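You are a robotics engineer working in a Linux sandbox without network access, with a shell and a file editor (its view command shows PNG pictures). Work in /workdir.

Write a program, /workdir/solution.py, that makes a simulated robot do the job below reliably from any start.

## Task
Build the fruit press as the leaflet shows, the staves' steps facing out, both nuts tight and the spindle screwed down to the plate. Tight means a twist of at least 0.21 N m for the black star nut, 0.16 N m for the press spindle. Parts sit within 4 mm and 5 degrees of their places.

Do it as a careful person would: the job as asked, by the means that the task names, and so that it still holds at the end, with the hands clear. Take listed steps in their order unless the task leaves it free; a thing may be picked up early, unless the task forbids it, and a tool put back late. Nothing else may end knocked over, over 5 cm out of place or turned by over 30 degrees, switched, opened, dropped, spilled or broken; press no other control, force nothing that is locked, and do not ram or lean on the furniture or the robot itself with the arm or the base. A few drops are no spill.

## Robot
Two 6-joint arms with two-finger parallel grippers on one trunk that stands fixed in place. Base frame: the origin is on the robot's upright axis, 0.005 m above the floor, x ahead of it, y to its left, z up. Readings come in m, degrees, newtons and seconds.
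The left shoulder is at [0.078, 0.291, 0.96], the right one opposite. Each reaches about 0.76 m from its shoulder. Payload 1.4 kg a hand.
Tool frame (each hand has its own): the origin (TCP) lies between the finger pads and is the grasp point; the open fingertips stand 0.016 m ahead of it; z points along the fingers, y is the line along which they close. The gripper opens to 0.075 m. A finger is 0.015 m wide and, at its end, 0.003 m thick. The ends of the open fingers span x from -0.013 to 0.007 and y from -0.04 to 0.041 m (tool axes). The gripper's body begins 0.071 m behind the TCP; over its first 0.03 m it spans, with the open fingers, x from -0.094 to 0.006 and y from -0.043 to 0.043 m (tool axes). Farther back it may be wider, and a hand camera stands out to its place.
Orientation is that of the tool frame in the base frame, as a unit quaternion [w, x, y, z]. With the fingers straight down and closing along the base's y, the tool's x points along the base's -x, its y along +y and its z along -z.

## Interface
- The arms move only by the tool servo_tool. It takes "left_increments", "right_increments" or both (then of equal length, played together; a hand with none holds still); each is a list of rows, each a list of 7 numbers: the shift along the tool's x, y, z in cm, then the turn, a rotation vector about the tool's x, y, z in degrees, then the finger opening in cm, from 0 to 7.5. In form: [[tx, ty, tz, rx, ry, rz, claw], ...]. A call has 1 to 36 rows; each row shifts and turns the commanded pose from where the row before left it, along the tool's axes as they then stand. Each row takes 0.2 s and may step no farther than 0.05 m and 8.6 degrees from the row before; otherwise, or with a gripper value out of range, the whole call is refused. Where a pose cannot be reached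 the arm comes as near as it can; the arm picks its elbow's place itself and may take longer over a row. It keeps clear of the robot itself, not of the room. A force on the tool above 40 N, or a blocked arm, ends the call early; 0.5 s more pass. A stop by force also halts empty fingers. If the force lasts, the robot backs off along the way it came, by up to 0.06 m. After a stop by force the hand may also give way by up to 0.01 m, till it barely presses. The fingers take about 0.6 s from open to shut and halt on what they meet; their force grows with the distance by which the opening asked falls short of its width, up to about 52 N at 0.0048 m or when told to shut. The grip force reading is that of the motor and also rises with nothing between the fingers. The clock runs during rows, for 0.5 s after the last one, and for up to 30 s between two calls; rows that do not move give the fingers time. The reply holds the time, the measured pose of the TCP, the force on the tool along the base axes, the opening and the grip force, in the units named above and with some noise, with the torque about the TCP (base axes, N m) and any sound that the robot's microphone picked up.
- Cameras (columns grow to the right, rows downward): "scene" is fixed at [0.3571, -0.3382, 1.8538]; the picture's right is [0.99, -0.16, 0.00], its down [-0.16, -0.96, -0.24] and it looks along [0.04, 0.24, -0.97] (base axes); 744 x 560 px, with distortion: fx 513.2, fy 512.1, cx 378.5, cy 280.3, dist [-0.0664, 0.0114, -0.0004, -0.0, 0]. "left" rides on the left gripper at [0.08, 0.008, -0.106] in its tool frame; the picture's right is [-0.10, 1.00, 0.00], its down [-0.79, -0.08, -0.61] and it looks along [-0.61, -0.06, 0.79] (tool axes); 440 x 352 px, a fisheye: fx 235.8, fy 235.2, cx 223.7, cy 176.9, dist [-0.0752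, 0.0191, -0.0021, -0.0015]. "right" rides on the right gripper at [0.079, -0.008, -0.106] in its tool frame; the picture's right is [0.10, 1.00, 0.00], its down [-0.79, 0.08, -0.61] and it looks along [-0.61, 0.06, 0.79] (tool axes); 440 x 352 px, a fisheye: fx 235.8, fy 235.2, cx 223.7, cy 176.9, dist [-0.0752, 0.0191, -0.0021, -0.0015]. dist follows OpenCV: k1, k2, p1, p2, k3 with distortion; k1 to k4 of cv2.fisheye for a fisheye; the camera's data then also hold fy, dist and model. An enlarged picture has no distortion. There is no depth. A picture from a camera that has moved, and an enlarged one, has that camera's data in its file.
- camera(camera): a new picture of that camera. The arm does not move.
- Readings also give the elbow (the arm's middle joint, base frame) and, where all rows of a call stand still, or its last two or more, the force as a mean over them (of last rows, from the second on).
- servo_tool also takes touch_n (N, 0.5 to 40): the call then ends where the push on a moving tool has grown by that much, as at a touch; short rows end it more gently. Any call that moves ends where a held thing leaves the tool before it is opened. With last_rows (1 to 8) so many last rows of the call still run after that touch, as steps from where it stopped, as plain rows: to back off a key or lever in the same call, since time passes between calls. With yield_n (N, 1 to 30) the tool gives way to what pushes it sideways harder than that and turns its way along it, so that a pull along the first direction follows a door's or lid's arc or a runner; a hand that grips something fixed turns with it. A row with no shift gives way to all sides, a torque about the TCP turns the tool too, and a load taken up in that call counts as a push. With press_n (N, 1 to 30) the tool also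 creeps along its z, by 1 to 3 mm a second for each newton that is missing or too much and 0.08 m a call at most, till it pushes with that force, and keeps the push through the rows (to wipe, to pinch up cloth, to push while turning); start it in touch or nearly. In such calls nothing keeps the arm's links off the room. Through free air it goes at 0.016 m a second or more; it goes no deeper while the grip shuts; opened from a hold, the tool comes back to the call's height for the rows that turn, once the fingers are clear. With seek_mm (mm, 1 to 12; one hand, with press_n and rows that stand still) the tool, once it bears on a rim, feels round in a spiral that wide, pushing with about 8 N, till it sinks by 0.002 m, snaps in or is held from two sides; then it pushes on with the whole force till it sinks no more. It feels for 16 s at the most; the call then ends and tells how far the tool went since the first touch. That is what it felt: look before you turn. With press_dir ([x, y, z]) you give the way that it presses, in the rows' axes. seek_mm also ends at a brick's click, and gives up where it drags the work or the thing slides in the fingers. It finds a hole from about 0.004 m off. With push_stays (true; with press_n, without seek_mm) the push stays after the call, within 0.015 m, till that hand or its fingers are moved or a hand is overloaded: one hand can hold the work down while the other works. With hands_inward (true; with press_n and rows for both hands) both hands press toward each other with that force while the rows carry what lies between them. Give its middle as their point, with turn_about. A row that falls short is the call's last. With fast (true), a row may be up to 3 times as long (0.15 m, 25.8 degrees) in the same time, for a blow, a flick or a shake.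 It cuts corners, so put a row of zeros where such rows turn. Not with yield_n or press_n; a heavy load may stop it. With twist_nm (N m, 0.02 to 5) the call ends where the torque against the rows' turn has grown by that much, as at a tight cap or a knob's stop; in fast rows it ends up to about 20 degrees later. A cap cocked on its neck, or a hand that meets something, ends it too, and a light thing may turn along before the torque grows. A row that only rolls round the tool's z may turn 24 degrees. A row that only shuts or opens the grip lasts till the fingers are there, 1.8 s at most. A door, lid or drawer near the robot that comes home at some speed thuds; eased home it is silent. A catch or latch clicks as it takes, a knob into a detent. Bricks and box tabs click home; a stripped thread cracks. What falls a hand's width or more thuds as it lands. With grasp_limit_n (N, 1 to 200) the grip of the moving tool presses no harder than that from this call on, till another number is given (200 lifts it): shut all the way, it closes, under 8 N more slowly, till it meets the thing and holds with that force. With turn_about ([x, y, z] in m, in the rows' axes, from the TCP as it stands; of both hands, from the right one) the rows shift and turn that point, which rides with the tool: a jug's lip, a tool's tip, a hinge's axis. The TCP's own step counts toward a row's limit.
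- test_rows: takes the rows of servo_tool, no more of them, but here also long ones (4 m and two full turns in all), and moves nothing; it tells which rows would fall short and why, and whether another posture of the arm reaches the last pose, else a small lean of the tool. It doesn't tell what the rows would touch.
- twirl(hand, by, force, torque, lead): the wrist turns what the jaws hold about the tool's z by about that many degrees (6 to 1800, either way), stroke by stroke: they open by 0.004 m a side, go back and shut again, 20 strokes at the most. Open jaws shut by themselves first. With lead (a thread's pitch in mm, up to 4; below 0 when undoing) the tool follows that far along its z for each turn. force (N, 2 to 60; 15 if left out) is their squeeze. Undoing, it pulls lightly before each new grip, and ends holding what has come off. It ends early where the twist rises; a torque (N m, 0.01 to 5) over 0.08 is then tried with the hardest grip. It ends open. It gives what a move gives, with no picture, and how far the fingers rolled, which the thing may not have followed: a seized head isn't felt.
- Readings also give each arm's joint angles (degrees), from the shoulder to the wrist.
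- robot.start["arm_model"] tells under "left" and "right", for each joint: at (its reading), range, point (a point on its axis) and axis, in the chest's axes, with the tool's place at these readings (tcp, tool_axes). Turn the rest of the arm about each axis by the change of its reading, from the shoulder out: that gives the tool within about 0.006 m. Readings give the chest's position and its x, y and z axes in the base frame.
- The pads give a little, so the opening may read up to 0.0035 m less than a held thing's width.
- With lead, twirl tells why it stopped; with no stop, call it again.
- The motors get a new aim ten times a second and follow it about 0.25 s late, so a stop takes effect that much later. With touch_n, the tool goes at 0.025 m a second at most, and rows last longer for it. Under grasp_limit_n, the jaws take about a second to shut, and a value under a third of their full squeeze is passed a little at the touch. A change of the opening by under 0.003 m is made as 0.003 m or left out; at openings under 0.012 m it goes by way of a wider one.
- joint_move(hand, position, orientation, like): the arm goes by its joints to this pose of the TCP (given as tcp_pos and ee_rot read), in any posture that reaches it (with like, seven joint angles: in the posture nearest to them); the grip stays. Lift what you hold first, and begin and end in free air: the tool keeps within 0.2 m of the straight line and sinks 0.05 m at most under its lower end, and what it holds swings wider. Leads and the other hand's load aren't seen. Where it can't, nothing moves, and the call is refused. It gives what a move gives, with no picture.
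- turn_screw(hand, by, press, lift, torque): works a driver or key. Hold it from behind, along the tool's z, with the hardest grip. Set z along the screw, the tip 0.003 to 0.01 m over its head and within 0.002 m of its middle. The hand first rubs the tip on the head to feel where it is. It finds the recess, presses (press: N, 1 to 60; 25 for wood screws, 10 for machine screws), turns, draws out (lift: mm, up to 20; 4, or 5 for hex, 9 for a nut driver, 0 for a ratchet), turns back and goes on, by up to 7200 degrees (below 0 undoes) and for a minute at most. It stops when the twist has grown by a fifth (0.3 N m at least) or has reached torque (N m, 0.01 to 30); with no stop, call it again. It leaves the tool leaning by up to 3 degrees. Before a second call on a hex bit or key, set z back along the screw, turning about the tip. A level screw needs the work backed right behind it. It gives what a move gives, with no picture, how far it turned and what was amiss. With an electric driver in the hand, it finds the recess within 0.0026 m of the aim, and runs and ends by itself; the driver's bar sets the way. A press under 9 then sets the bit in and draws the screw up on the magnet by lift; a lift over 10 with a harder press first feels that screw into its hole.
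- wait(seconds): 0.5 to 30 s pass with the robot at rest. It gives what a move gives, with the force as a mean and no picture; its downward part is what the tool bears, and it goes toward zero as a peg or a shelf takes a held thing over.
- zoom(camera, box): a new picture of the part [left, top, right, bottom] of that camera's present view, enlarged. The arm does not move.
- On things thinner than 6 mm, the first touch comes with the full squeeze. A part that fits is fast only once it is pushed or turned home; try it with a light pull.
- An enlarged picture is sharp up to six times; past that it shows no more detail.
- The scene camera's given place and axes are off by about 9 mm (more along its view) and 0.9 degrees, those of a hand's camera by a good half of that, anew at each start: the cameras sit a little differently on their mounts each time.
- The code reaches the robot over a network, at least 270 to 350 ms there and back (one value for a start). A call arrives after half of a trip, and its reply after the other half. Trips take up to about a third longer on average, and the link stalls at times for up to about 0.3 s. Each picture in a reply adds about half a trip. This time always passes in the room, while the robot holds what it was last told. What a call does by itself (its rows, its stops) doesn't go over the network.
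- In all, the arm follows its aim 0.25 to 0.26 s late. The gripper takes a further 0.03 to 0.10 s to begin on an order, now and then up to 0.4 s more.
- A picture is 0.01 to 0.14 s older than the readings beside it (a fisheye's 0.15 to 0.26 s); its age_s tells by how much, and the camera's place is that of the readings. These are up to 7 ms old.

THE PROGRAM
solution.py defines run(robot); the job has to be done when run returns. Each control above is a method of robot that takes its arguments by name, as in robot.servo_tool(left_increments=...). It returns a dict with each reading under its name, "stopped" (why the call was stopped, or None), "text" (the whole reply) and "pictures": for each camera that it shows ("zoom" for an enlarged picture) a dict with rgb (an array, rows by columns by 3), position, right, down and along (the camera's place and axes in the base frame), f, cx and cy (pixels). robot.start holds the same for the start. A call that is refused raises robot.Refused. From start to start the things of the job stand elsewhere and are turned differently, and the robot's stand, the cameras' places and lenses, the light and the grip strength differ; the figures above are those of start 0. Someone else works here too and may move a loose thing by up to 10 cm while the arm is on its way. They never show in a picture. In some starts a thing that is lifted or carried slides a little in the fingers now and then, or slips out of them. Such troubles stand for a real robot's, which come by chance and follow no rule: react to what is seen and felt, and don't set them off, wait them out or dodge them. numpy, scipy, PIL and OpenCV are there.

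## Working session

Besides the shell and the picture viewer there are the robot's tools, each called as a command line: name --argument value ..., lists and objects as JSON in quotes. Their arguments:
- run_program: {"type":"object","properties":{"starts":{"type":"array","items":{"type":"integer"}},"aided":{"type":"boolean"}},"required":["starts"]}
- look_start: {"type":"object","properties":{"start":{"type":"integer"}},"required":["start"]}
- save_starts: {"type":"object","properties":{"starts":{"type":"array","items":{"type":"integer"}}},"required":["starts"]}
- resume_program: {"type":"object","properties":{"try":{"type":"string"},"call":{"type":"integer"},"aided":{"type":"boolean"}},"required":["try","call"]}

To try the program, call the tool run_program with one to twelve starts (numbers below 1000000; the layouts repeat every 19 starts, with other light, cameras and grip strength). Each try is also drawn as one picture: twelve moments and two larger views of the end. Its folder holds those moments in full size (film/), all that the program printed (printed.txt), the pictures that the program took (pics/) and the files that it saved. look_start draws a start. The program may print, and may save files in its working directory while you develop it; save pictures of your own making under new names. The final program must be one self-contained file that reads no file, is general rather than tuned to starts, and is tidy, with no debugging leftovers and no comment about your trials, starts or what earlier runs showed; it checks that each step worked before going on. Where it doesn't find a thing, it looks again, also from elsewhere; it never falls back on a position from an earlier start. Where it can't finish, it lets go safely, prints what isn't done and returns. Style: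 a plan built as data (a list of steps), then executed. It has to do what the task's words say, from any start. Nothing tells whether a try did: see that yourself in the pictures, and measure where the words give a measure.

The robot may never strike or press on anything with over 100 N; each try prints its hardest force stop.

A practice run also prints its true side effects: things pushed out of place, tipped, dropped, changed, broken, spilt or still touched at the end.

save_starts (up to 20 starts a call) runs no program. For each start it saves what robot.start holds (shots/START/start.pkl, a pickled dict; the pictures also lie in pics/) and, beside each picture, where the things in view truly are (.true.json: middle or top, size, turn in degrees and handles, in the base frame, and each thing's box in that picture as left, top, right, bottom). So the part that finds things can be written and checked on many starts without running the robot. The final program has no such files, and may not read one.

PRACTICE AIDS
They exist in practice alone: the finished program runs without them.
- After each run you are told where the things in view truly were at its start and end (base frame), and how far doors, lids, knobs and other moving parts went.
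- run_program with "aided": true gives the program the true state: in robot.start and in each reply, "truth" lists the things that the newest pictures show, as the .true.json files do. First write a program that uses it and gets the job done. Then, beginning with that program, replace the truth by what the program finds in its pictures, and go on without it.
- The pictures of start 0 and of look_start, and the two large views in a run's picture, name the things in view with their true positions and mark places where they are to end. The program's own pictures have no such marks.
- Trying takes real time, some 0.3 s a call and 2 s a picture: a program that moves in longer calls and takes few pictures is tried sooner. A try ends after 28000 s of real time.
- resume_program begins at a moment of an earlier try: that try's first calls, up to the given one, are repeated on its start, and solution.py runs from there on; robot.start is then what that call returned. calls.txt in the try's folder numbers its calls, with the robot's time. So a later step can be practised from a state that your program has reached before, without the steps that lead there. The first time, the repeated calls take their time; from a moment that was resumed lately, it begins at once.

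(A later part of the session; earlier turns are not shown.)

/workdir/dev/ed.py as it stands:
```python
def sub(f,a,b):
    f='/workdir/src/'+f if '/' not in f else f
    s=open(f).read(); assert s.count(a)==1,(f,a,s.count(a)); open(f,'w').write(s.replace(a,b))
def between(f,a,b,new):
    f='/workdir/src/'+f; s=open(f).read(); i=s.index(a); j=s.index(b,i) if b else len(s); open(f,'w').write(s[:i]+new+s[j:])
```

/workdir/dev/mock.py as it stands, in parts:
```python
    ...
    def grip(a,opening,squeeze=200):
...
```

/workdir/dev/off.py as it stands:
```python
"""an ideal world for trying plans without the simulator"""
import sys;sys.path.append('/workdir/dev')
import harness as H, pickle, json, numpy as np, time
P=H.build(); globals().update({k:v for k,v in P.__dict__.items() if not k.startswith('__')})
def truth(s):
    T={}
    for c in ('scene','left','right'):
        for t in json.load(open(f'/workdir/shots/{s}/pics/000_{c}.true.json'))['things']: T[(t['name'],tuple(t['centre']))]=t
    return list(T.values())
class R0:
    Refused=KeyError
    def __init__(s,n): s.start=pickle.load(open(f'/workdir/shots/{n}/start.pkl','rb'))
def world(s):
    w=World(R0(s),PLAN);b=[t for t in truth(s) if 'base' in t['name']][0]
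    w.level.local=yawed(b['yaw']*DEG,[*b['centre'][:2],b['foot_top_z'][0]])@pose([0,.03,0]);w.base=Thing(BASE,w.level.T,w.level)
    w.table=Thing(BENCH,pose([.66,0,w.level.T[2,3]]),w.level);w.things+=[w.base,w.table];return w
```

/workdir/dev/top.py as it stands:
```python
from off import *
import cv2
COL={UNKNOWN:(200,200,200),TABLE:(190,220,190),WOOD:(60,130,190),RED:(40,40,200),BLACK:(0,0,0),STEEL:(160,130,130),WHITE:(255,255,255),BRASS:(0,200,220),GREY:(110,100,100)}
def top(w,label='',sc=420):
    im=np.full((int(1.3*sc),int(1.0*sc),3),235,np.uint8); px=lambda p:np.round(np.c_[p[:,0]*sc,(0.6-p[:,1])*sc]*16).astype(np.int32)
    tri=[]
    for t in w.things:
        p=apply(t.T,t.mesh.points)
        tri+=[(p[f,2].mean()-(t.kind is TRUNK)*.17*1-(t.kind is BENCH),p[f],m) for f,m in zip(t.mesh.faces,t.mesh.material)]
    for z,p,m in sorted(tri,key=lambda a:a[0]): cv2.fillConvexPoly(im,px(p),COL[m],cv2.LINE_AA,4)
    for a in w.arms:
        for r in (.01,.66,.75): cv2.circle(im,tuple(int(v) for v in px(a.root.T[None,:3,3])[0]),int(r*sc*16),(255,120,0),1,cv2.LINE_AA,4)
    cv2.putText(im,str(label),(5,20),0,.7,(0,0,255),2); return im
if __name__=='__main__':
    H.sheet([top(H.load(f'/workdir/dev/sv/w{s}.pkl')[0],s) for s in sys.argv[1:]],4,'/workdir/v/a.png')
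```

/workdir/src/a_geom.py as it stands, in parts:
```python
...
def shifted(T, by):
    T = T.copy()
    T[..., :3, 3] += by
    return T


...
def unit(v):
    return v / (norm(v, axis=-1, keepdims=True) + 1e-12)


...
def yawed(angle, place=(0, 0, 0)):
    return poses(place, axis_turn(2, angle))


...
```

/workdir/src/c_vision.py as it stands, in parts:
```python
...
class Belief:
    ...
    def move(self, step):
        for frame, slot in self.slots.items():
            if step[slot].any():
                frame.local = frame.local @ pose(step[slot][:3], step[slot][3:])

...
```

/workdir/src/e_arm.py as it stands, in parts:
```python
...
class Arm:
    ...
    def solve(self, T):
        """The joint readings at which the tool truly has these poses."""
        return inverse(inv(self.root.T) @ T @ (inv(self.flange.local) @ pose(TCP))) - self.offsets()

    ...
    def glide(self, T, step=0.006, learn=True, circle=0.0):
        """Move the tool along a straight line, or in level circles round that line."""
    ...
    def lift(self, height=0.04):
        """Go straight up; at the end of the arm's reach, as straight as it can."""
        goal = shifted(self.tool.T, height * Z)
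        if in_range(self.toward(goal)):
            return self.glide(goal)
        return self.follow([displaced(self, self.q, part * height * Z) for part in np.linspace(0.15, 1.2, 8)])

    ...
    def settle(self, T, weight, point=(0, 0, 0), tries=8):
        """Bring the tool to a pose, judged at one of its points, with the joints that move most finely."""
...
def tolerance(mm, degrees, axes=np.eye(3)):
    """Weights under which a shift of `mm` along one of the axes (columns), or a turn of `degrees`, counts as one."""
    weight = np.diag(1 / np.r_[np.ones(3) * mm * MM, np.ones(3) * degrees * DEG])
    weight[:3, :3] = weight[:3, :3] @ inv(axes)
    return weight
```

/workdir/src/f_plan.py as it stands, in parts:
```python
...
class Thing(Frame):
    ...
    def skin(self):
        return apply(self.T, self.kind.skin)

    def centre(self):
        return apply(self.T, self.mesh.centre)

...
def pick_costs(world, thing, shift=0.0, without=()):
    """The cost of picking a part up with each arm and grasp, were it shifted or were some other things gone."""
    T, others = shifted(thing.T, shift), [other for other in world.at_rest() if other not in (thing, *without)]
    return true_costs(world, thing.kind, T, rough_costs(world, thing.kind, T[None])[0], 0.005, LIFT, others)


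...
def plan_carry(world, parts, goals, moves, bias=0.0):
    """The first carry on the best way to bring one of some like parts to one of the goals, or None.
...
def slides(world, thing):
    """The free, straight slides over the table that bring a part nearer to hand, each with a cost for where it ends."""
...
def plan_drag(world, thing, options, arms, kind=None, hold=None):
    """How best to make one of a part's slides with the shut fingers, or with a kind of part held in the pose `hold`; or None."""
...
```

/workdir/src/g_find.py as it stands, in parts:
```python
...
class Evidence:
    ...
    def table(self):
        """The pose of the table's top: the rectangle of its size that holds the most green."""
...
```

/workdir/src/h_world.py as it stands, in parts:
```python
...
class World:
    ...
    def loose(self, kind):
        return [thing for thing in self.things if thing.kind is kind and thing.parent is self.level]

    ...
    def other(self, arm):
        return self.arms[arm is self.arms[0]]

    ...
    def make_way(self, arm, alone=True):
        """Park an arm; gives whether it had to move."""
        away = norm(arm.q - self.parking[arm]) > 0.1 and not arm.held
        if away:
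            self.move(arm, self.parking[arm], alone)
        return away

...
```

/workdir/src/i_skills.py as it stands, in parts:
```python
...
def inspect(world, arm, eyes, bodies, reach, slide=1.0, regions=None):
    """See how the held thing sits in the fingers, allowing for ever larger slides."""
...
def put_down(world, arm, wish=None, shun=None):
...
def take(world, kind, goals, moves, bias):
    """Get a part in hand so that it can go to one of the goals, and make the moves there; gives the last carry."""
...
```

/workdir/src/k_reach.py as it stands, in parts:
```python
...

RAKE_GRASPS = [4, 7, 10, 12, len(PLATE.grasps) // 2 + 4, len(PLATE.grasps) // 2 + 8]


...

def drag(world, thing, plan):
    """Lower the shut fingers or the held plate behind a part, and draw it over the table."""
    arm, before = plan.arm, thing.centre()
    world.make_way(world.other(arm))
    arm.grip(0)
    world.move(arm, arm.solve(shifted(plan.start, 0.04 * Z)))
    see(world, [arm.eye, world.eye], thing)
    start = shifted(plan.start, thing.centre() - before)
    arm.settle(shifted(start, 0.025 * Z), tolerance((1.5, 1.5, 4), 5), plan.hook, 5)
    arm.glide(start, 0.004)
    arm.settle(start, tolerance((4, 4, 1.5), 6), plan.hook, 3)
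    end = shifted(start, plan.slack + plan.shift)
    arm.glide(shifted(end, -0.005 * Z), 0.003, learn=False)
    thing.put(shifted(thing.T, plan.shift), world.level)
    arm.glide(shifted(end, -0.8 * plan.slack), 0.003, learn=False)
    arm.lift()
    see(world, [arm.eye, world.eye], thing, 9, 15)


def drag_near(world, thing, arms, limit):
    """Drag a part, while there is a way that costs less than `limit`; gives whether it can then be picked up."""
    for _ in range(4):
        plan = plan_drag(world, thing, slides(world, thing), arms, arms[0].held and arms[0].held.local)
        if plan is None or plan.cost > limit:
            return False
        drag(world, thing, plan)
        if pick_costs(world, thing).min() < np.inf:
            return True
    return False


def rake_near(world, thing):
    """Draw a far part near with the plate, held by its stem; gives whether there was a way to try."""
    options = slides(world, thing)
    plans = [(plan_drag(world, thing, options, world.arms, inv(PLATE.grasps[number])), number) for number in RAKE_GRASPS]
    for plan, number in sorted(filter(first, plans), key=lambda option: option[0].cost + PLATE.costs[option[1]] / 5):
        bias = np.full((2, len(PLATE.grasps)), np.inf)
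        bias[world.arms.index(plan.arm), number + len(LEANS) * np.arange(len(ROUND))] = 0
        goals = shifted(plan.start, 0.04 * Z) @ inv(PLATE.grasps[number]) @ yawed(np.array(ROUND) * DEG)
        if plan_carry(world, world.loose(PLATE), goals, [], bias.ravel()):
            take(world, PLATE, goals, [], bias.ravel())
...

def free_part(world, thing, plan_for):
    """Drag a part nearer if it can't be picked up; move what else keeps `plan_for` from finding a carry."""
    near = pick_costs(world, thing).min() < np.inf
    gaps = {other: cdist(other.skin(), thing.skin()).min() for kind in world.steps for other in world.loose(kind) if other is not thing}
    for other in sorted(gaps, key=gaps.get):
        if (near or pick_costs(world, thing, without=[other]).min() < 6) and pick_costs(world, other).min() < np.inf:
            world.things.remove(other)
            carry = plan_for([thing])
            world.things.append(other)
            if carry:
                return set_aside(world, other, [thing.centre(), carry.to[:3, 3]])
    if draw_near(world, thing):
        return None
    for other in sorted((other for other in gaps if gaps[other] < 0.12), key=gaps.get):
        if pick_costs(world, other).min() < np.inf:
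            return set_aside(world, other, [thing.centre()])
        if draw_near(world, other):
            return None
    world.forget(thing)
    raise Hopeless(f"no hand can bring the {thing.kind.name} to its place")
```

```bash
cd /workdir; cat dev/ed.py; cat dev/runner.py; cat dev/cfg.json; cat dev/t5.py; sed -n 1,400p dev/mock.py | wc -l; cat src/j_screw.py
```

```text
def sub(f,a,b):
    f='/workdir/src/'+f if '/' not in f else f
    s=open(f).read(); assert s.count(a)==1,(f,a,s.count(a)); open(f,'w').write(s.replace(a,b))
def between(f,a,b,new):
    f='/workdir/src/'+f; s=open(f).read(); i=s.index(a); j=s.index(b,i) if b else len(s); open(f,'w').write(s[:i]+new+s[j:])
import sys;sys.path.append('/workdir/dev')
import harness as H, traceback, os, re, json, collections
def run(robot):
    P,r=H.begin(robot); P.print=H.LOG
    cfg=json.load(open('/workdir/dev/cfg.json')); n=H.which(robot); H.LOG('start',n,os.getcwd())
    if n not in cfg['full'] and cfg['short']: P.PLAN=[s for s in P.PLAN if not s.torque]
    if 'upto' in cfg: undone=P.undone; P.undone=lambda w:[s for s in undone(w) if any(s is t for t in P.PLAN[:cfg['upto']])]
    count=collections.Counter(); lift=P.Arm.lift
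    def lift2(a,*h):
        lift(a,*h)
        if a.held and sys._getframe(1).f_code.co_name=='pick_up':
            k=a.held.kind.name; count[k]+=1
            if f'{k}{count[k]} ' in cfg['drop'].get(str(n),''):
                H.LOG('INJECTED DROP',k); lift(a,.03); a.grip(a.width+.012); a.robot.wait(seconds=.5); a.grip(0); raise P.Stopped('injected')
    P.Arm.lift=lift2
    try: P.run(r)
    except Exception: H.LOG(traceback.format_exc()); print(traceback.format_exc()[-400:])
{"short":true,"full":[],"drop":{},"upto":10}
from why import *
import glob
from multiprocessing import Pool
def one(a):
    s,c=a.split(':'); run='044'
    if '/' in s: run,s=s.split('/')
    out=[a]; last=[]
    P.LOG=lambda *a: last.append(' '.join(str(np.round(x,1)) if not isinstance(x,(str,type(None))) else str(x) for x in a)) if 'drag' in a[0] else None
    w=H.load(glob.glob(f'/workdir/runs/{run}_start{s}/ck/{int(c):04d}*step*')[0])[0]
    for t in w.loose(STAVE):
        pc=pick_costs(w,t).min(); out.append(f' {t.centre()} reach {w.reach(t.centre()):.3f} pick {pc:.1f}')
        if pc<4: continue
        t0=time.time(); o=slides(w,t); out.append(f'   slides {len(o)} {time.time()-t0:.0f}s')
        for g in (15,17,18):
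            t0=time.time(); last.clear(); d=plan_drag(w,t,o,w.arms,STEEL_HOOP,inv(STEEL_HOOP.grasps[g])); out.append(f'   {g} {time.time()-t0:.0f}s {last[-1:]}')
            for K in HOOPS if d else ():
                bias=np.full((2,len(K.grasps)),np.inf); bias[w.arms.index(d.arm),[g,g+19]]=0; P.LOG,keep=(lambda *a:out.append('       '+str(a[1:3])+str(len(a[3])-1))),P.LOG
                plan_carry(w,w.loose(K),(shifted(d.start,d.rise)@inv(K.grasps[g]))@yawed(np.array([0,np.pi])),[],bias.ravel()); P.LOG=keep
    return '\n'.join(out)
if __name__=='__main__':
    for r in Pool(2).imap(one,sys.argv[1:]): print(r,flush=True)
66


# ---------------------------------------------------------------- screwing: the leaning hand swings round like a spanner

FLAT = 45 * DEG


def on_axis(thing, height, yaw):
    return thing.place.T @ yawed(yaw, np.multiply.outer(height, Z))


def swing_costs(arm, thing, tools, obstacles):
    q, others = arm.solve(tools), [other for other in obstacles if other is not thing]
    return np.where(clearance(arm, q, others, thing.kind.widths[0] + 0.016) > 0.001, awkwardness(q), np.inf)


def best_swing(world, thing, obstacles):
    """The easiest long strokes on a part: their cost, the arm, the grasp and the range of yaws."""
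    yaws, options = np.arange(0, 360, 5) * DEG, []
    for arm, grasp in itertools.product(world.arms, thing.kind.grasps[4:len(LEANS)]):
        cost = np.max([swing_costs(arm, thing, on_axis(thing, z, yaws) @ grasp, obstacles) for z in (0, thing.off()[2] + 0.02)], 0)
        for count in (10, 19, 28):
            worst = ndimage.maximum_filter1d(cost, count, mode="wrap", origin=-(count // 2))
            low = yaws[worst.argmin()]
            options.append((worst.min() + 25 / count, arm, grasp, low, low + yaws[count - 1]))
    return min(options, key=first)


def screwing_cost(world):
    """A cost that is high where a nut or the spindle will be hard to turn, with the base where it stands."""
    built, total = [thing for thing in world.things if thing.kind not in world.steps], 0
    for kind, step in world.steps.items():
        for place in {tuple(T[:3, 3]): T for T in step.places}.values():
            built.append(Thing(kind, world.base.T @ shifted(place, step.thread * MM * Z), None))
            built[-1].place = Frame(place, world.base)
            if step.thread:
                cost, _, grasp, *_ = best_swing(world, built[-1], built)
                total += np.interp(cost, (1.3, 2.6, 4), (0, 8, 50)) + np.interp(np.arccos(-grasp[2, 2]) / DEG, (66, 78, 84), (0, 6, 45))
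    return total


def stroke(arm, thing, angle, pitch=0.0, press=0.0):
    """Turn the tool about a part's thread, following its pitch (mm)."""
    axis = thing.place.T
    yaws = np.linspace(0, angle, int(abs(angle) / (6.5 * DEG)) + 2)
    yaws = np.r_[yaws[1] / 2, yaws[1:-1], angle - yaws[1] / 2, angle - yaws[1] / 5, angle]
    path = arm.toward(on_axis(thing, yaws * pitch * MM / (2 * np.pi), yaws) @ inv(axis) @ arm.tool.T)
    arm.follow(path, False, np.array([arm.strain(-press * Z, (0, 0, 0), q) for q in path]))


def start_thread(world, step):
    """Set the part on its thread and give it a first turn."""
    (entry, play), = step.gates
    places = free_places_of(world, step)
    cramped = sum(np.minimum(rough_costs(world, step.kind, world.base.T @ places @ yawed(-turn * DEG, step.thread * MM * Z)), 2) for turn in (20, 50))
    fitting = fetch(world, step.kind, places, [(entry + 25) * MM * Z, step.thread * MM * Z], cramped.reshape(len(places), -1))
    arm, thing = fitting.arm, fitting.thing
    for _ in range(6):
        fitting.line_up(entry * MM, play, step.degrees)
        fitting.dip(max(entry - 6, step.thread - 0.6) * MM)
        if entry - 6 > step.thread:
            fitting.work_down(step.thread * MM)
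        fitting.look(0.004)
        yaws = -np.arange(0, 65, 5) * DEG
        costs = swing_costs(arm, thing, holding(arm, on_axis(thing, thing.off()[2], yaws)), [*world.things, Shadow(world.other(arm), 0.04)])
        stroke(arm, thing, yaws[np.cumprod(costs[1:] < max(1.5, costs[0] + 0.5)).sum()], step.pitch, press=2)
        fitting.look(0.004)
        LOG("  started", costs, arm.q / DEG, thing.off() / np.repeat([MM, DEG], 3))  # DEV
        if thing.off()[2] < (step.thread + 1.6) * MM and norm(thing.off()[:2]) < 0.0018:
            fitting.release(thing.off()[2])
            fitting.look(0.004)
            return arm.lift(0.025)
        arm.glide(fitting.tool_at((entry + 12) * MM * Z), 0.004, False)
        fitting.look(0.008)
    raise Trouble(f"the {thing.kind.name} does not take its thread")


def tighten(world, step):
    """Turn a started part down, stroke by stroke, till it holds back well over the torque asked.

    The squeeze is limited so that the fingers slip, or are pried apart by the flats, before the thread is overloaded.
    """
    thing = next(thing for thing in world.fitted(step.kind) if not thing.tight)
    cost, arm, grasp, low, high = best_swing(world, thing, world.things)
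    if cost == np.inf:
        raise Hopeless(f"no hand has room to turn the {thing.kind.name}")
    fitting, width, pitch = Fitting(world, arm, thing), thing.kind.widths[0], step.pitch * MM

    def next_hold():
        yaw = high + min(wrap(thing.off()[5] - high + 15 * DEG, FLAT) - 15 * DEG, 2 * DEG)
        return on_axis(thing, thing.off()[2], yaw) @ grasp

    def still_to_swing():
        return wrap(bearing((inv(thing.place.T) @ arm.tool.T @ inv(grasp))[:3, 0]) - low)

    arm.grip(width + 0.016)
    fitting.come(shifted(next_hold(), 0.02 * Z), arm.solve(on_axis(thing, thing.off()[2] / 2, np.linspace(low, high, 5)) @ grasp))
    arm.glide(next_hold())
    reckoned, strained = thing.off()[2], 0
    for count in range(70):
        arm.settle(next_hold(), tolerance((3, 3, 2), (3, 3, 6)))
        arm.regain()
        arm.grip(0, np.clip(2 - reckoned / pitch, 0.5, 1.45) / width)
        if abs(arm.width - width) > 0.004:
            raise Trouble(f"the fingers did not close properly on the {thing.kind.name}")
        height, rest, narrowest = thing.off()[2], still_to_swing(), arm.width
        while rest > DEG and not thing.tight:
            angle = min(max((reckoned / pitch - 0.35) * 2 * np.pi, 11 * DEG), rest)
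            stroke(arm, thing, -angle, step.pitch, press=2 * (count < 2))
            advance = angle / (2 * np.pi) * pitch
            rest, height, reckoned, narrowest = rest - angle, height - advance, reckoned - advance, min(narrowest, arm.width)
            if height < 0.002:
                strained += arm.torque[2] > step.torque + 0.18
                thing.tight = strained > 2 or arm.width > narrowest + 0.0011
            LOG("  stroke", count, angle / DEG, height / MM, reckoned / MM, arm.torque, arm.width / MM)  # DEV
        thing.put(on_axis(thing, height, low + still_to_swing()), world.base)
        world.belief.reset(thing, (0.3, 0.3, 1), (0.3, 0.3, 3))
        arm.grip(width + 0.016)
        if thing.tight:
            arm.lift(0.025)
            world.belief.loosen(world.base, (1, 1, 0), (0, 0, 1))
            return fitting.look(0.004)
        stroke(arm, thing, high - low - still_to_swing())
        if count % 3 == 0:
            fitting.look(0.003)
            reckoned += (thing.off()[2] - reckoned) / 2
            if thing.off()[2] > reckoned + 0.002:
                break
    raise Trouble(f"the {thing.kind.name} does not get tight")
```

```bash
cd /workdir/dev; cat > /tmp/e1.py <<'EOF'
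import sys; sys.path.append('/workdir/dev')
from ed import *
sub('k_reach.py','''RAKE_GRASPS = [4, 7, 10, 12, len(PLATE.grasps) // 2 + 4, len(PLATE.grasps) // 2 + 8]
''','''RAKES = [*itertools.product(HOOPS, (13, 15, 17, 18)),
         *itertools.product([PLATE], (4, 7, 10, 12, len(PLATE.grasps) // 2 + 4, len(PLATE.grasps) // 2 + 8))]
''')
between('k_reach.py','def drag(world','def free_part','''def drag(world, thing, plan):
    """Lower the shut fingers or what they hold behind a part, and draw it over the table."""
    arm, before = plan.arm, thing.centre()
    world.make_way(world.other(arm))
    arm.grip(0)
    world.move(arm, arm.solve(shifted(plan.start, plan.rise)))
    if arm.held:
        inspect(world, arm, [arm.eye, world.eye], [arm.held], 0.008)
    see(world, [arm.eye, world.eye], thing)
    start = shifted(plan.start, thing.centre() - before)
    arm.settle(shifted(start, plan.rise - 0.015 * Z), tolerance((1.5, 1.5, 4), 5), plan.hook, 5)
    arm.glide(start, 0.004)
    arm.settle(start, tolerance((4, 4, 1.5), 6), plan.hook, 3)
    end = shifted(start, plan.slack + plan.shift)
    arm.glide(shifted(end, -0.005 * Z), 0.003, learn=False)
    thing.put(shifted(thing.T, plan.shift), world.level)
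    arm.glide(shifted(end, -0.02 * unit(plan.shift)), 0.003, learn=False)
    arm.lift(plan.rise[2])
    see(world, [arm.eye, world.eye], thing, 9, 15)


def drag_near(world, thing, arms, limit, *rake):
    """Drag a part, while there is a way that costs less than `limit`; gives whether it can then be picked up."""
    for _ in range(4):
        plan = plan_drag(world, thing, slides(world, thing), arms, *[value for held in rake for value in (held.kind, held.local)])
        if plan is None or plan.cost > limit:
            return False
        drag(world, thing, plan)
        if pick_costs(world, thing).min() < np.inf:
            return True
    return False


def rake_near(world, thing):
    """Draw a far part near with a hoop or with the plate, which may tip it; gives whether there was a way to try."""
    options, tall = slides(world, thing), np.ptp(thing.skin()[:, 2]) > 0.06
    plans = [(plan.cost + kind.costs[number] / 5 + 8 * (tall and kind is PLATE), plan, kind, number) for kind, number in RAKES
             if kind is not thing.kind and world.loose(kind)
             and (plan := plan_drag(world, thing, options, world.arms, kind, inv(kind.grasps[number])))]
    for _, plan, kind, number in sorted(plans, key=first):
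        bias = np.full((2, len(kind.grasps)), np.inf)
        bias[world.arms.index(plan.arm), number + len(LEANS) * np.arange(kind.turns)] = 0
        goals = shifted(plan.start, plan.rise) @ inv(kind.grasps[number]) @ yawed(np.arange(kind.turns) * 2 * np.pi / kind.turns)
        if plan_carry(world, world.loose(kind), goals, [], bias.ravel()):
            take(world, kind, goals, [], bias.ravel())
            drag_near(world, thing, [plan.arm], np.inf, plan.arm.held)
            put_down(world, plan.arm, shun=[thing.centre()])
            return True
    return False


def draw_near(world, thing):
    """Bring a part nearer with the fingers or with another part; gives whether there was a way to try."""
    before, tall = thing.centre(), np.ptp(thing.skin()[:, 2]) > 0.06
    if (not tall and drag_near(world, thing, world.arms, 6)) or rake_near(world, thing):
        return True
    return drag_near(world, thing, world.arms, np.inf) or norm(thing.centre() - before) > 0.01


''')
sub('k_reach.py','''def drag_near(world, thing, arms, limit, *rake):''','''def drag_near(world, thing, arms, limit):''')
sub('k_reach.py','''        plan = plan_drag(world, thing, slides(world, thing), arms, *[value for held in rake for value in (held.kind, held.local)])
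''','''        rake = arms[0].held
        plan = plan_drag(world, thing, slides(world, thing), arms, rake and rake.kind, rake and rake.local)
''')
sub('k_reach.py','np.inf, plan.arm.held)','np.inf)')
EOF
python /tmp/e1.py; cat mock.py; cat harness.py; cat why.py
```

```text
"""dry run with an ideal arm and no cameras"""
from off import *
from multiprocessing import Pool
import traceback,os
from top import top
import fuzz
loud='-v' in sys.argv
def one(s):
    out=[]; t0=time.time()
    P.LOG=(lambda *a:print(*a) if not any(k in str(a[0]) for k in ('settle','nudge','seen','dipped','pushed','stroke','watch')) else None) if loud else (lambda *a:out.append('\n    !'+str(a[2])+str(a[3][-4:])) if a[0]=='TROUBLE' else None)
    P.print=lambda *a:out.append(' '+' '.join(a)[:60]) if 'Setback' not in a[0] else None
    hits={}; L=s; rng=np.random.default_rng(s)
    if s>=790: w,rng,note,L=fuzz.make(s); out.append(note)
    else: w,_,_=H.load(f'/workdir/dev/sv/w{s}.pkl')
    World.forget=lambda *a:None; start=top(w,s,300)
    if w.missing(BAR):
        t=[t for t in truth(s) if 'cross' in t['name']][0]; b=[t for t in truth(s) if 'press base' in t['name']][0]
        d=apply(w.base.T,(0,-.0298,0))-np.r_[b['centre'][:2],0]; w.things.append(Thing(BAR,yawed(t['yaw']*DEG,np.r_[t['centre'][:2],-.0018]+d),w.level))
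    def setq(a,q):
        a.q=a.aim=q
        for link,axis,place,angle in zip(a.links,JOINT_AXES,JOINT_PLACES,q+a.give()): link.parent.local=poses(place,axis_turn(axis,angle))
    def follow(a,path,learn=True,extra=0,**o):
        path=np.array(path); who=sys._getframe(2).f_code.co_name+'/'+sys._getframe(3).f_code.co_name
        over=np.abs(np.clip(path,*JOINT_RANGE)-path).max()/DEG
        if over>0: hits['range '+who]=round(over)
        path=np.clip(path,*JOINT_RANGE)
        for t in w.obstacles(a)+[Shadow(w.other(a),.02)]:
            c=clearance(a,path[::2],[t]).min()
            if c<-.003 and not(getattr(t,'kind',0) is BENCH and c>-.008): k=who+' '+getattr(getattr(t,'kind',0),'name','arm'); hits[k]=min(hits.get(k,0),round(c*1e3))
        setq(a,path[-1]); a.torque=np.zeros(3)
        if who.startswith('tighten') and sys._getframe(2).f_locals.get('height',1)<0: a.torque=np.ones(3)+0
    def grip(a,opening,squeeze=200):
        a.opening=float(np.clip(opening,0,WIDE_OPEN))
        if a.held: return
        a.width=a.opening
        if opening==0:
            for t in w.things:
                if len(t.kind.grasps):
                    o=inv(a.tool.T)@t.T@t.kind.grasps; m=norm(o[:,:3,3],axis=1)+.015*norm(o[:,:3,:3]-np.eye(3),axis=(1,2))
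                    if m.min()<.005: a.width=t.kind.widths[(m+(t.kind.costs>=PASSING)+.01*(t.kind is STAVE and t.T[2,2]>.9 and t.kind.costs[m.argmin()]>=PASSING)*(t.kind.widths>.03)).argmin()]; out.append('' if t.parent is w.base else f' {t.kind.name[:3]}{a.hand[0].upper()}'+('(%.1f)'%t.kind.costs[m.argmin()])*bool(t.kind.costs[m.argmin()]>.6))
    Arm.follow=follow; Arm.grip=grip; Arm.regain=Arm.relax=lambda a:None; Arm.nudge=lambda a,c:setq(a,np.clip(a.q+c,*JOINT_RANGE))
    World.look=lambda *a,**k:.8; World.turned_round=lambda *a:False; World.review=lambda w:None
    for name in ('drag','pull_base'):
        f=P.__dict__.setdefault('_'+name,P.__dict__[name]); P.__dict__[name]=lambda *a,f=f,name=name:(out.append(' <'+name+'>'),f(*a))[1]
    ims=[]; d0=P.drag
    def drag2(w,t,plan):
        up=t.kind is STAVE and t.T[2,2]>.9; d0(w,t,plan)
        if up and rng.random()<.7 and fuzz.shove(w,t,rng,.02,.06,STAVE.rests[1:3],.001): out.append('~fell')
    P.drag=drag2
    if '-p' in sys.argv:
        g=P.see; P.see=lambda w,e,t,*a:(sys._getframe(1).f_code.co_name!='reach_for' and t.kind is not STAVE or sys._getframe(1).f_code.co_name=='drag') and ims.append(top(w,f'{s} {t.kind.name}',300)) and 0
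    if '-t' in sys.argv:
        def halt(w,t=None,*a): P.World=World; H.dump((w,t,0),f'/workdir/dev/sv/t{s}.pkl'); raise ValueError
        P.__dict__[os.environ.get('HALT','free_hands')]=halt
    P.World=lambda *a:w; P.World.park=World.park
    import signal
    def late(*a): raise ValueError
    signal.signal(signal.SIGALRM,late); signal.alarm(int(os.environ.get('LIMIT',450)))
    try: P.run(R0(L))
    except ValueError as e: out.append(traceback.format_exc()[-700:] if e.args else ' HALT')
    except Exception: out.append(traceback.format_exc()[-700:])
    if 'is built' not in out[-1]: H.sheet([start,top(w,s,300)],2,f'/workdir/v/f{s}.png'); P.World=World; H.dump((w,0,0),f'/workdir/dev/sv/f{s}.pkl')
    if ims: H.sheet(ims[-10:],5,f'/workdir/v/m{s}.png')
    return f'{s:2d}'+''.join(x for k,x in enumerate(out) if x[:1]!='\n' or x not in out[:k]).replace(' staR ',' r ').replace(' staL ',' l ').replace(' staR ',' r ').replace(' staL ',' l ').replace('The press is built.','OK')+f' {time.time()-t0:.0f}s '+str({k:v for k,v in hits.items() if not k.startswith(('drag/','tighten/run nut','pull_base/','slide_in/run base','lower/insert base','work_down/lower base','work_down/start_thread cr','start_thread/run cr','put_down/take rack'))or 'range' in k})
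args=[int(a) for a in sys.argv[1:] if a[0]!='-'] or range(19)
for o in Pool(2,maxtasksperchild=1).imap_unordered(one,args,1): print(o,flush=True)
"""development runner: builds module `press` from src, logs, saves checkpoints"""
import sys,os,types,glob,pickle,time,traceback,shutil
for k in ('OMP_NUM_THREADS','OPENBLAS_NUM_THREADS'): os.environ[k]='1'
import numpy as np, cv2
cv2.setNumThreads(1)
np.set_printoptions(precision=2,suppress=True,linewidth=220)
S={'calls':0,'time':0,'out':None,'fits':0,'truth':None,'robot':None,'pics':True,'t0':time.time()}
def LOG(*a):
    print(f"[{S['calls']} {S['time']:.0f}]",*[round(float(x),3) if isinstance(x,float) else x for x in a],file=S['out'],flush=True)
def overlay(view,found=None,size=420,bodies=None):
    sc=size/max(view.size)
    im=cv2.resize(view.rgb[:,:,::-1],None,fx=sc,fy=sc,interpolation=cv2.INTER_CUBIC)
    if bodies is not None:
        R=P.Rendering(view,[b for b in dict.fromkeys([*bodies,*view.blockers]) if view.shows(b)]); found=[(P.Edges(R,b,4,500),0,0) for b in bodies if b in R.placed]
    for e,*_ in found:
        if e.view is not view or not len(e.points): continue
        l,g,b=e.match(1.5); uv=(view.pixels(l)+.5)*sc-.5
        for p,w in zip(np.clip(uv,-9,9999),b): cv2.circle(im,(int(p[0]*16),int(p[1]*16)),10,(255,255,0) if w>.5 else (255,0,255),-1,cv2.LINE_AA,4)
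    return im
def sheet(ims,cols,name):
    H=max(i.shape[0] for i in ims);W=max(i.shape[1] for i in ims);n=-(-len(ims)//cols)
    o=np.zeros((H*n,W*min(cols,len(ims)),3),np.uint8)
    for k,i in enumerate(ims): o[k//cols*H:k//cols*H+i.shape[0],k%cols*W:k%cols*W+i.shape[1]]=i
    cv2.imwrite(name,o)
def DEBUG_FIT(views,found):
    S['last']=views,found
    if S['pics'] and S['out'] and views and not hasattr(views[0],'old') and sys._getframe(2).f_code.co_name!='try_pose':
        S['fits']+=1; sheet([overlay(v,found) for v in views],4,f"o/{S['calls']:04d}_{S['fits']%1000:03d}.jpg")
def build(src='/workdir/src'):
    global P
    P=types.ModuleType('press'); sys.modules['press']=P
    P.__dict__.update(LOG=LOG,DEBUG_FIT=DEBUG_FIT,CHECKPOINT=checkpoint,COMPARE=compare,TRACE=lambda:[f"{f.name}:{f.lineno}" for f in traceback.extract_tb(sys.exc_info()[2])])
    for f in sorted(glob.glob(src+'/[a-z]_*.py')): exec(compile(open(f).read(),f,'exec'),P.__dict__)
    P.View.__getstate__=lambda v:{**v.__dict__,'colour':None}
    def back(v,d): v.__dict__.update(d); v.colour=P.log_colours(v.rgb,v.gain)
    P.View.__setstate__=back
    init=P.View.__init__
    def init2(v,picture,camera,gain): init(v,picture,camera,gain); v.gain=gain
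    P.View.__init__=init2
    return P
def shared():
    d={'robot':S['robot'],'grip':P.GRIPPER_MESH}
    for k,v in P.__dict__.items():
        if isinstance(v,P.Kind): d[k]=v; d[k+'.mesh']=v.mesh
    for i,m in enumerate(P.FINGER_MESHES+P.LINK_MESHES[:4]): d[f'm{i}']=m
    return d
def dump(obj,name):
    ids={id(v):k for k,v in shared().items() if v is not None}
    class W(pickle.Pickler):
        def persistent_id(s,o): return ids.get(id(o))
    with open(name,'wb') as f: W(f).dump(obj)
def load(name):
    d=shared()
    class R(pickle.Unpickler):
        def persistent_load(s,k): return d[k]
    out=R(open(name,'rb')).load(); w=out[0]
    w.steps={s.kind:s for s in P.PLAN if s.places is not None}; w.__dict__.setdefault('last_seen',[]); w.__dict__.setdefault('surveyed',True); [t.__dict__.setdefault('vacated',[]) for t in w.things]
    return out
def checkpoint(world,tag,extra=None):
    if S['out']: dump((world,extra,S['calls']),f"ck/{S['calls']:04d}_{S['time']:.1f}_{tag}.pkl"); LOG('CHECKPOINT',tag,'real',round(time.time()-S['t0']),'cpu',round(time.process_time()),'MB',__import__('resource').getrusage(0).ru_maxrss>>10)
NAMES={'base':'press base','cup':'cup','stave':'stave','black hoop':'black hoop','steel hoop':'steel hoop','plate':'plate','crossbar':'crossbar','nut':'nut','spindle':'spindle'}
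def compare(world,things,truth=None,log=LOG):
    """belief against the truth, both taken relative to the base"""
    truth=truth or S['truth']
    if not truth: return
    b=[t for t in truth if 'press base' in t['name']]
    if b: S['base']=b[0]
    b=S['base']; W=world.base.T; yaw=P.bearing(W[:3,0])
    M=P.yawed(yaw,[*b['centre'][:2],b['foot_top_z'][0]])@P.pose([0,.0298,0])@P.inv(W); out=[]
    for th in things:
        c=[t for t in truth if NAMES.get(th.kind.name,'?') in t['name']]
        if not c: continue
        p=P.apply(M,th.centre()); t=min(c,key=lambda t:P.norm(p-t['centre']))
        e=(p-t['centre'])*1e3,P.wrap(P.bearing(th.T[:3,0])/P.DEG-t['yaw'],360/th.kind.turns)
        log('  truth',th.kind.name,e[0].round(1),'yaw',round(e[1],1),'tilt',round(np.degrees(np.arccos(min(th.T[2,2],1))),1),t['tilt'],'true z',round(1e3*(t['foot_top_z'][0]-b['foot_top_z'][0]))); out.append((th,t,*e))
    return out
class Spy:
    def __init__(s,robot): s._r=robot; s.start=robot.start; s.Refused=robot.Refused; S['truth']=robot.start.get('truth'); S['time']=robot.start.get('time_s',0)
    def __getattr__(s,name):
        def call(**k):
            try: r=getattr(s._r,name)(**k)
            except s.Refused as e: LOG('REFUSED',name,e); raise
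            S['calls']+=1; S['time']=r.get('time_s',S['time']); S['truth']=r.pop('truth',S['truth']); S['reply']=r
            if S['out']: print(S['calls'],name,{a:(np.round(b,3).tolist() if 'increments' in a else b) for a,b in k.items()},repr(r['text']),file=S['raw'])
            if 'left_width' in r:
                extra=[l for l in r['text'].split('\n') if not l.startswith(('left_','right_','chest','time_s','left joints allow','right joints allow'))]
                if extra or r['stopped']: LOG('  !!',name,r['stopped'],extra)
            return r
        return call
def begin(robot,src='/workdir/src'):
    for d in ('o','ck'): os.makedirs(d,exist_ok=True)
    shutil.copytree(src,'src',dirs_exist_ok=True)
    S['out']=open('log.txt','w'); S['raw']=open('raw.txt','w',buffering=1); S['robot']=Spy(robot)
    if 'left' not in robot.start.get('pictures',{}):
        r=S['robot']; pics={c:r.camera(camera=c)['pictures'][c] for c in ('left','right','scene')}
        r.start={**r.wait(seconds=.5),'pictures':pics}; robot.start['truth']=S['truth']
    return build(os.path.abspath('src')),S['robot']
def resume(name):
    world,extra,S['calls']=load(name); return world,extra
def which(robot):
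    """layout number, by the base's true place"""
    import json
    b=[t for t in robot.start.get('truth',[]) if 'press base' in t['name']]
    if not b: return -1
    def d(n): return min([np.linalg.norm(np.subtract(t['centre'],b[0]['centre'])[:2])+abs(t['yaw']-b[0]['yaw'])/300 for t in json.load(open(f'/workdir/shots/{n}/pics/000_scene.true.json'))['things'] if 'press base' in t['name']],default=9)
    return min(range(76),key=d)%19
from off import *
np.set_printoptions(precision=3,suppress=True,linewidth=200)
def why(w,t,n=8):
    K=t.kind; r=rough_costs(w,K,t.T[None])[0]; print(K.name,t.centre(),'up',t.T[2,:3],'low',round((apply(t.T,t.mesh.points)[:,2].min()-w.table.T[2,3])/MM,1),'reach',[round(norm((t.centre()-a.root.T[:3,3])[:2]),3).item() for a in w.arms],np.isfinite(r).sum(1), r.min(1))
    out=[]
    for k,a in enumerate(w.arms):
      for g in np.flatnonzero(np.isfinite(r[k])):
        T=t.T@K.grasps[g]; q=a.solve(np.array([T,shifted(T,.04*Z)])); b=a.balls(a.chain(q),min(K.widths[g]+.01,WIDE_OPEN))
        hits={o.kind.name+'*'*(o is t):round(c*1e3,1) for o in w.things if (c:=float(room(b,[o],BALL_RADIUS).min()))<0.001}
        out.append((-min(hits.values(),default=0)+5*(awkwardness(q).max()==np.inf),a.hand,int(g),int(g//len(LEANS)),round(LEANS[g%len(LEANS)]/DEG),round(r[k,g],1).item(),awkwardness(q).round(1).tolist(),round(K.widths[g]/MM),hits))
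    for o in sorted(out,key=first)[:n]: print('  ',*o[1:])
if __name__=='__main__':
  for f in sys.argv[1:]:
    w=H.load(f)[0]
    for t in w.loose(STAVE): why(w,t)
```

```bash
cd /workdir/dev; sed -i 's/up=t.kind is STAVE and t.T\[2,2\]>.9; d0/up=t.kind is STAVE and t.T[2,2]>.9 and not(plan.arm.held and plan.arm.held.kind in HOOPS); d0/' mock.py; ls sv | grep '^w' | tr '\n' ' '; time LIMIT=550 python mock.py 8 27
```

```text
w0.pkl w1.pkl w10.pkl w11.pkl w12.pkl w13.pkl w14.pkl w15.pkl w16.pkl w17.pkl w18.pkl w2.pkl w21.pkl w25.pkl w26.pkl w3.pkl w31.pkl w4.pkl w44.pkl w5.pkl w50.pkl w53.pkl w54.pkl w57.pkl w6.pkl w63.pkl w64.pkl w7.pkl w8.pkl w9.pkl multiprocessing.pool.RemoteTraceback: 
"""
Traceback (most recent call last):
  File "/workdir/dev/mock.py", line 14, in one
    else: w,_,_=H.load(f'/workdir/dev/sv/w{s}.pkl')
                ~~~~~~^^^^^^^^^^^^^^^^^^^^^^^^^^^^^
  File "/workdir/dev/harness.py", line 56, in load
    out=R(open(name,'rb')).load(); w=out[0]
          ~~~~^^^^^^^^^^^
FileNotFoundError: [Errno 2] No such file or directory: '/workdir/dev/sv/w27.pkl'
"""

The above exception was the direct cause of the following exception:

Traceback (most recent call last):
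  File "/workdir/dev/mock.py", line 66, in <module>
    for o in Pool(2,maxtasksperchild=1).imap_unordered(one,args,1): print(o,flush=True)
             ~~~~~~~~~~~~~~~~~~~~~~~~~~~~~~~~~~~~~~~~~^^^^^^^^^^^^
FileNotFoundError: [Errno 2] No such file or directory: '/workdir/dev/sv/w27.pkl'

real	0m0.952s
user	0m0.779s
sys	0m0.123s
```

```bash
cd /workdir/dev; time LIMIT=550 python mock.py 8 26
```

```text
 8 cupR l l r l r l r staL(5.0) r steR steR steL <drag> l r plaL plaL(2.5) <drag> steL steL steL blaL blaR steR plaR croL(1.8) nutL nutR spiR OK 337s {'put_down/rake_near rack': -5, 'put_down/set_aside rack': -5}
26 cupR r r r l l staL(2.5) staR(1.5) steR steR <drag> <drag> HALT 550s {'put_down/rake_near trunk': -3, 'put_down/rake_near rack': -5}
real	9m11.039s
user	14m32.146s
sys	0m4.711s
```

```bash
cd /workdir/dev; (LIMIT=500 python mock.py 8 -v -p > /tmp/m8.txt 2>&1 &) ; LIMIT=500 python mock.py 26 -v -p > /tmp/m26.txt 2>&1; grep -v "base shift\|gripped\|in hand\|checked" /tmp/m8.txt | cut -c1-170 | sed -n 8,70p; echo; grep -v "base shift\|gripped\|in hand\|checked" /tmp/m26.txt | cut -c1-170 | sed -n 8,50p
```

```text
  plan cup 0.05 [np.int64(0), np.int64(6)] right 68 lean 42 2
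TROUBLE the cup under the spout the cup does not come to hand ['run:86', 'slide_in:334', 'fetch:182', 'take:176']
  plan cup 0.05 [np.int64(0), np.int64(6)] right 68 lean 42 2
  plan cup 0.05 [np.int64(0), np.int64(6)] right 68 lean 42 2
  plan cup 0.05 [np.int64(0), np.int64(6)] right 68 lean 42 2
  plan cup 0.05 [np.int64(0), np.int64(6)] right 68 lean 42 2
  plan cup 0.05 [np.int64(0), np.int64(6)] right 68 lean 42 2
  plan cup 0.05 [np.int64(0), np.int64(6)] right 68 lean 42 2
  plan cup 0.05 [np.int64(0), np.int64(6)] right 68 lean 42 2
  plan cup 0.05 [np.int64(0), np.int64(6)] right 68 lean 42 2
TROUBLE the cup under the spout the cup does not come to hand ['run:86', 'slide_in:334', 'fetch:182', 'take:176']
  plan cup 0.05 [np.int64(0), np.int64(6)] right 68 lean 42 2
  plan cup 0.05 [np.int64(0), np.int64(6)] right 68 lean 42 2
  plan cup 0.05 [np.int64(0), np.int64(6)] right 68 lean 42 2
  plan cup 0.05 [np.int64(0), np.int64(6)] right 68 lean 42 2
  plan cup 0.05 [np.int64(0), np.int64(6)] right 68 lean 42 2
  plan cup 0.05 [np.int64(0), np.int64(6)] right 68 lean 42 2
  plan cup 0.05 [np.int64(0), np.int64(6)] right 68 lean 42 2
  plan cup 0.05 [np.int64(0), np.int64(6)] right 68 lean 42 2
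TROUBLE the cup under the spout the cup does not come to hand ['run:86', 'slide_in:334', 'fetch:182', 'take:176']
  plan cup 0.05 [np.int64(0), np.int64(6)] right 68 lean 42 2
  plan cup 0.05 [np.int64(0), np.int64(6)] right 68 lean 42 2
  plan cup 0.05 [np.int64(0), np.int64(6)] right 68 lean 42 2
  plan cup 0.05 [np.int64(0), np.int64(6)] right 68 lean 42 2
  plan cup 0.05 [np.int64(0), np.int64(6)] right 68 lean 42 2
  plan cup 0.05 [np.int64(0), np.int64(6)] right 68 lean 42 2
  plan cup 0.05 [np.int64(0), np.int64(6)] right 68 lean 42 2
  plan cup 0.05 [np.int64(0), np.int64(6)] right 68 lean 42 2
TROUBLE the cup under the spout the cup does not come to hand ['run:86', 'slide_in:334', 'fetch:182', 'take:176']
  plan cup 0.05 [np.int64(0), np.int64(6)] right 68 lean 42 2
  plan cup 0.05 [np.int64(0), np.int64(6)] right 68 lean 42 2
  plan cup 0.05 [np.int64(0), np.int64(6)] right 68 lean 42 2
  plan cup 0.05 [np.int64(0), np.int64(6)] right 68 lean 42 2
  plan cup 0.05 [np.int64(0), np.int64(6)] right 68 lean 42 2
  plan cup 0.05 [np.int64(0), np.int64(6)] right 68 lean 42 2
  plan cup 0.05 [np.int64(0), np.int64(6)] right 68 lean 42 2
  plan cup 0.05 [np.int64(0), np.int64(6)] right 68 lean 42 2
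TROUBLE the cup under the spout the cup does not come to hand ['run:86', 'slide_in:334', 'fetch:182', 'take:176']
  plan cup 0.05 [np.int64(0), np.int64(6)] right 68 lean 42 2
  plan cup 0.05 [np.int64(0), np.int64(6)] right 68 lean 42 2
  plan cup 0.05 [np.int64(0), np.int64(6)] right 68 lean 42 2
  plan cup 0.05 [np.int64(0), np.int64(6)] right 68 lean 42 2
  plan cup 0.05 [np.int64(0), np.int64(6)] right 68 lean 42 2
  plan cup 0.05 [np.int64(0), np.int64(6)] right 68 lean 42 2
  plan cup 0.05 [np.int64(0), np.int64(6)] right 68 lean 42 2
  plan cup 0.05 [np.int64(0), np.int64(6)] right 68 lean 42 2
TROUBLE the cup under the spout the cup does not come to hand ['run:86', 'slide_in:334', 'fetch:182', 'take:176']
  plan cup 0.05 [np.int64(0), np.int64(6)] right 68 lean 42 2
  plan cup 0.05 [np.int64(0), np.int64(6)] right 68 lean 42 2
  plan cup 0.05 [np.int64(0), np.int64(6)] right 68 lean 42 2
  plan cup 0.05 [np.int64(0), np.int64(6)] right 68 lean 42 2
  plan cup 0.05 [np.int64(0), np.int64(6)] right 68 lean 42 2
  plan cup 0.05 [np.int64(0), np.int64(6)] right 68 lean 42 2
  plan cup 0.05 [np.int64(0), np.int64(6)] right 68 lean 42 2
  plan cup 0.05 [np.int64(0), np.int64(6)] right 68 lean 42 2
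TROUBLE the cup under the spout the cup does not come to hand ['run:86', 'slide_in:334', 'fetch:182', 'take:176']
  plan cup 0.05 [np.int64(0), np.int64(6)] right 68 lean 42 2
  plan cup 0.05 [np.int64(0), np.int64(6)] right 68 lean 42 2
  plan cup 0.05 [np.int64(0), np.int64(6)] right 68 lean 42 2
  plan cup 0.05 [np.int64(0), np.int64(6)] right 68 lean 42 2
  plan cup 0.05 [np.int64(0), np.int64(6)] right 68 lean 42 2
  plan cup 0.05 [np.int64(0), np.int64(6)] right 68 lean 42 2
  plan cup 0.05 [np.int64(0), np.int64(6)] right 68 lean 42 2

  plan cup 0.03 [np.int64(0), np.int64(4)] right 106 lean 42 2
TROUBLE the cup under the spout the cup does not come to hand ['run:86', 'slide_in:334', 'fetch:182', 'take:176']
  plan cup 0.03 [np.int64(0), np.int64(4)] right 106 lean 42 2
  plan cup 0.03 [np.int64(0), np.int64(4)] right 106 lean 42 2
  plan cup 0.03 [np.int64(0), np.int64(4)] right 106 lean 42 2
  plan cup 0.03 [np.int64(0), np.int64(4)] right 106 lean 42 2
  plan cup 0.03 [np.int64(0), np.int64(4)] right 106 lean 42 2
  plan cup 0.03 [np.int64(0), np.int64(4)] right 106 lean 42 2
  plan cup 0.03 [np.int64(0), np.int64(4)] right 106 lean 42 2
  plan cup 0.03 [np.int64(0), np.int64(4)] right 106 lean 42 2
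TROUBLE the cup under the spout the cup does not come to hand ['run:86', 'slide_in:334', 'fetch:182', 'take:176']
  plan cup 0.03 [np.int64(0), np.int64(4)] right 106 lean 42 2
  plan cup 0.03 [np.int64(0), np.int64(4)] right 106 lean 42 2
  plan cup 0.03 [np.int64(0), np.int64(4)] right 106 lean 42 2
  plan cup 0.03 [np.int64(0), np.int64(4)] right 106 lean 42 2
  plan cup 0.03 [np.int64(0), np.int64(4)] right 106 lean 42 2
  plan cup 0.03 [np.int64(0), np.int64(4)] right 106 lean 42 2
  plan cup 0.03 [np.int64(0), np.int64(4)] right 106 lean 42 2
  plan cup 0.03 [np.int64(0), np.int64(4)] right 106 lean 42 2
TROUBLE the cup under the spout the cup does not come to hand ['run:86', 'slide_in:334', 'fetch:182', 'take:176']
  plan cup 0.03 [np.int64(0), np.int64(4)] right 106 lean 42 2
  plan cup 0.03 [np.int64(0), np.int64(4)] right 106 lean 42 2
  plan cup 0.03 [np.int64(0), np.int64(4)] right 106 lean 42 2
  plan cup 0.03 [np.int64(0), np.int64(4)] right 106 lean 42 2
  plan cup 0.03 [np.int64(0), np.int64(4)] right 106 lean 42 2
  plan cup 0.03 [np.int64(0), np.int64(4)] right 106 lean 42 2
  plan cup 0.03 [np.int64(0), np.int64(4)] right 106 lean 42 2
  plan cup 0.03 [np.int64(0), np.int64(4)] right 106 lean 42 2
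TROUBLE the cup under the spout the cup does not come to hand ['run:86', 'slide_in:334', 'fetch:182', 'take:176']
  plan cup 0.03 [np.int64(0), np.int64(4)] right 106 lean 42 2
  plan cup 0.03 [np.int64(0), np.int64(4)] right 106 lean 42 2
  plan cup 0.03 [np.int64(0), np.int64(4)] right 106 lean 42 2
  plan cup 0.03 [np.int64(0), np.int64(4)] right 106 lean 42 2
  plan cup 0.03 [np.int64(0), np.int64(4)] right 106 lean 42 2
  plan cup 0.03 [np.int64(0), np.int64(4)] right 106 lean 42 2
  plan cup 0.03 [np.int64(0), np.int64(4)] right 106 lean 42 2
  plan cup 0.03 [np.int64(0), np.int64(4)] right 106 lean 42 2
TROUBLE the cup under the spout the cup does not come to hand ['run:86', 'slide_in:334', 'fetch:182', 'take:176']
  plan cup 0.03 [np.int64(0), np.int64(4)] right 106 lean 42 2
  plan cup 0.03 [np.int64(0), np.int64(4)] right 106 lean 42 2
  plan cup 0.03 [np.int64(0), np.int64(4)] right 106 lean 42 2
  plan cup 0.03 [np.int64(0), np.int64(4)] right 106 lean 42 2
  plan cup 0.03 [np.int64(0), np.int64(4)] right 106 lean 42 2
```

```bash
cd /workdir; pkill -f mock.py; echo '{"short":true,"full":[],"drop":{},"upto":9}' > dev/cfg.json; cp dev/runner.py solution.py; cat tr; cat lr
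```

```text
#!/bin/bash
for d in runs/$1_*; do echo "== ${d#*start} $(grep CHECKPOINT $d/log.txt | tail -1 | cut -d' ' -f5-)"; grep "TROUBLE\|suspect\|searched\|built\|Not done\|REFUSED\|Traceback\|INJECT\|!!" $d/log.txt | grep -v "!!.*left the tool\|None .*stops so far" | sed "s/np.int64//g; s/np.float64//g; s/  */ /g; s/ in its pocket, step outward//; s/; the commanded pose is now the measured one//g; s/\['run:[0-9]*', //; s/'//g" | awk '/searched/{n++; s=$0; next} {if(n) print "   " n "x" s; n=0; print} END{if(n) print "   " n "x" s}' | cut -c1-${2:-170} | head -${3:-14}; done
#!/bin/bash
# lr dir from to [exclusions]
awk -v a=$2 -v b=$3 '{n=substr($1,2)+0} n>=a&&n<=b' runs/$1/log.txt | grep -v "cand\|nudge\|None .*stops so far${4:+\\|$4}" | sed 's/np.int64//g; s/np.float64//g; s/  */ /g; s/\[ /[/g; s/\(\.[0-9][0-9]\)[0-9]*/\1/g; s/^\[\([0-9]*\) [0-9]*\]/\1/' | cut -c1-150 | awk '/^[0-9]* fit /{f=$0; sub(/.*fit/,"",f); n++; next} {print $0 (n?" |" n "x" f:""); n=0}'
```

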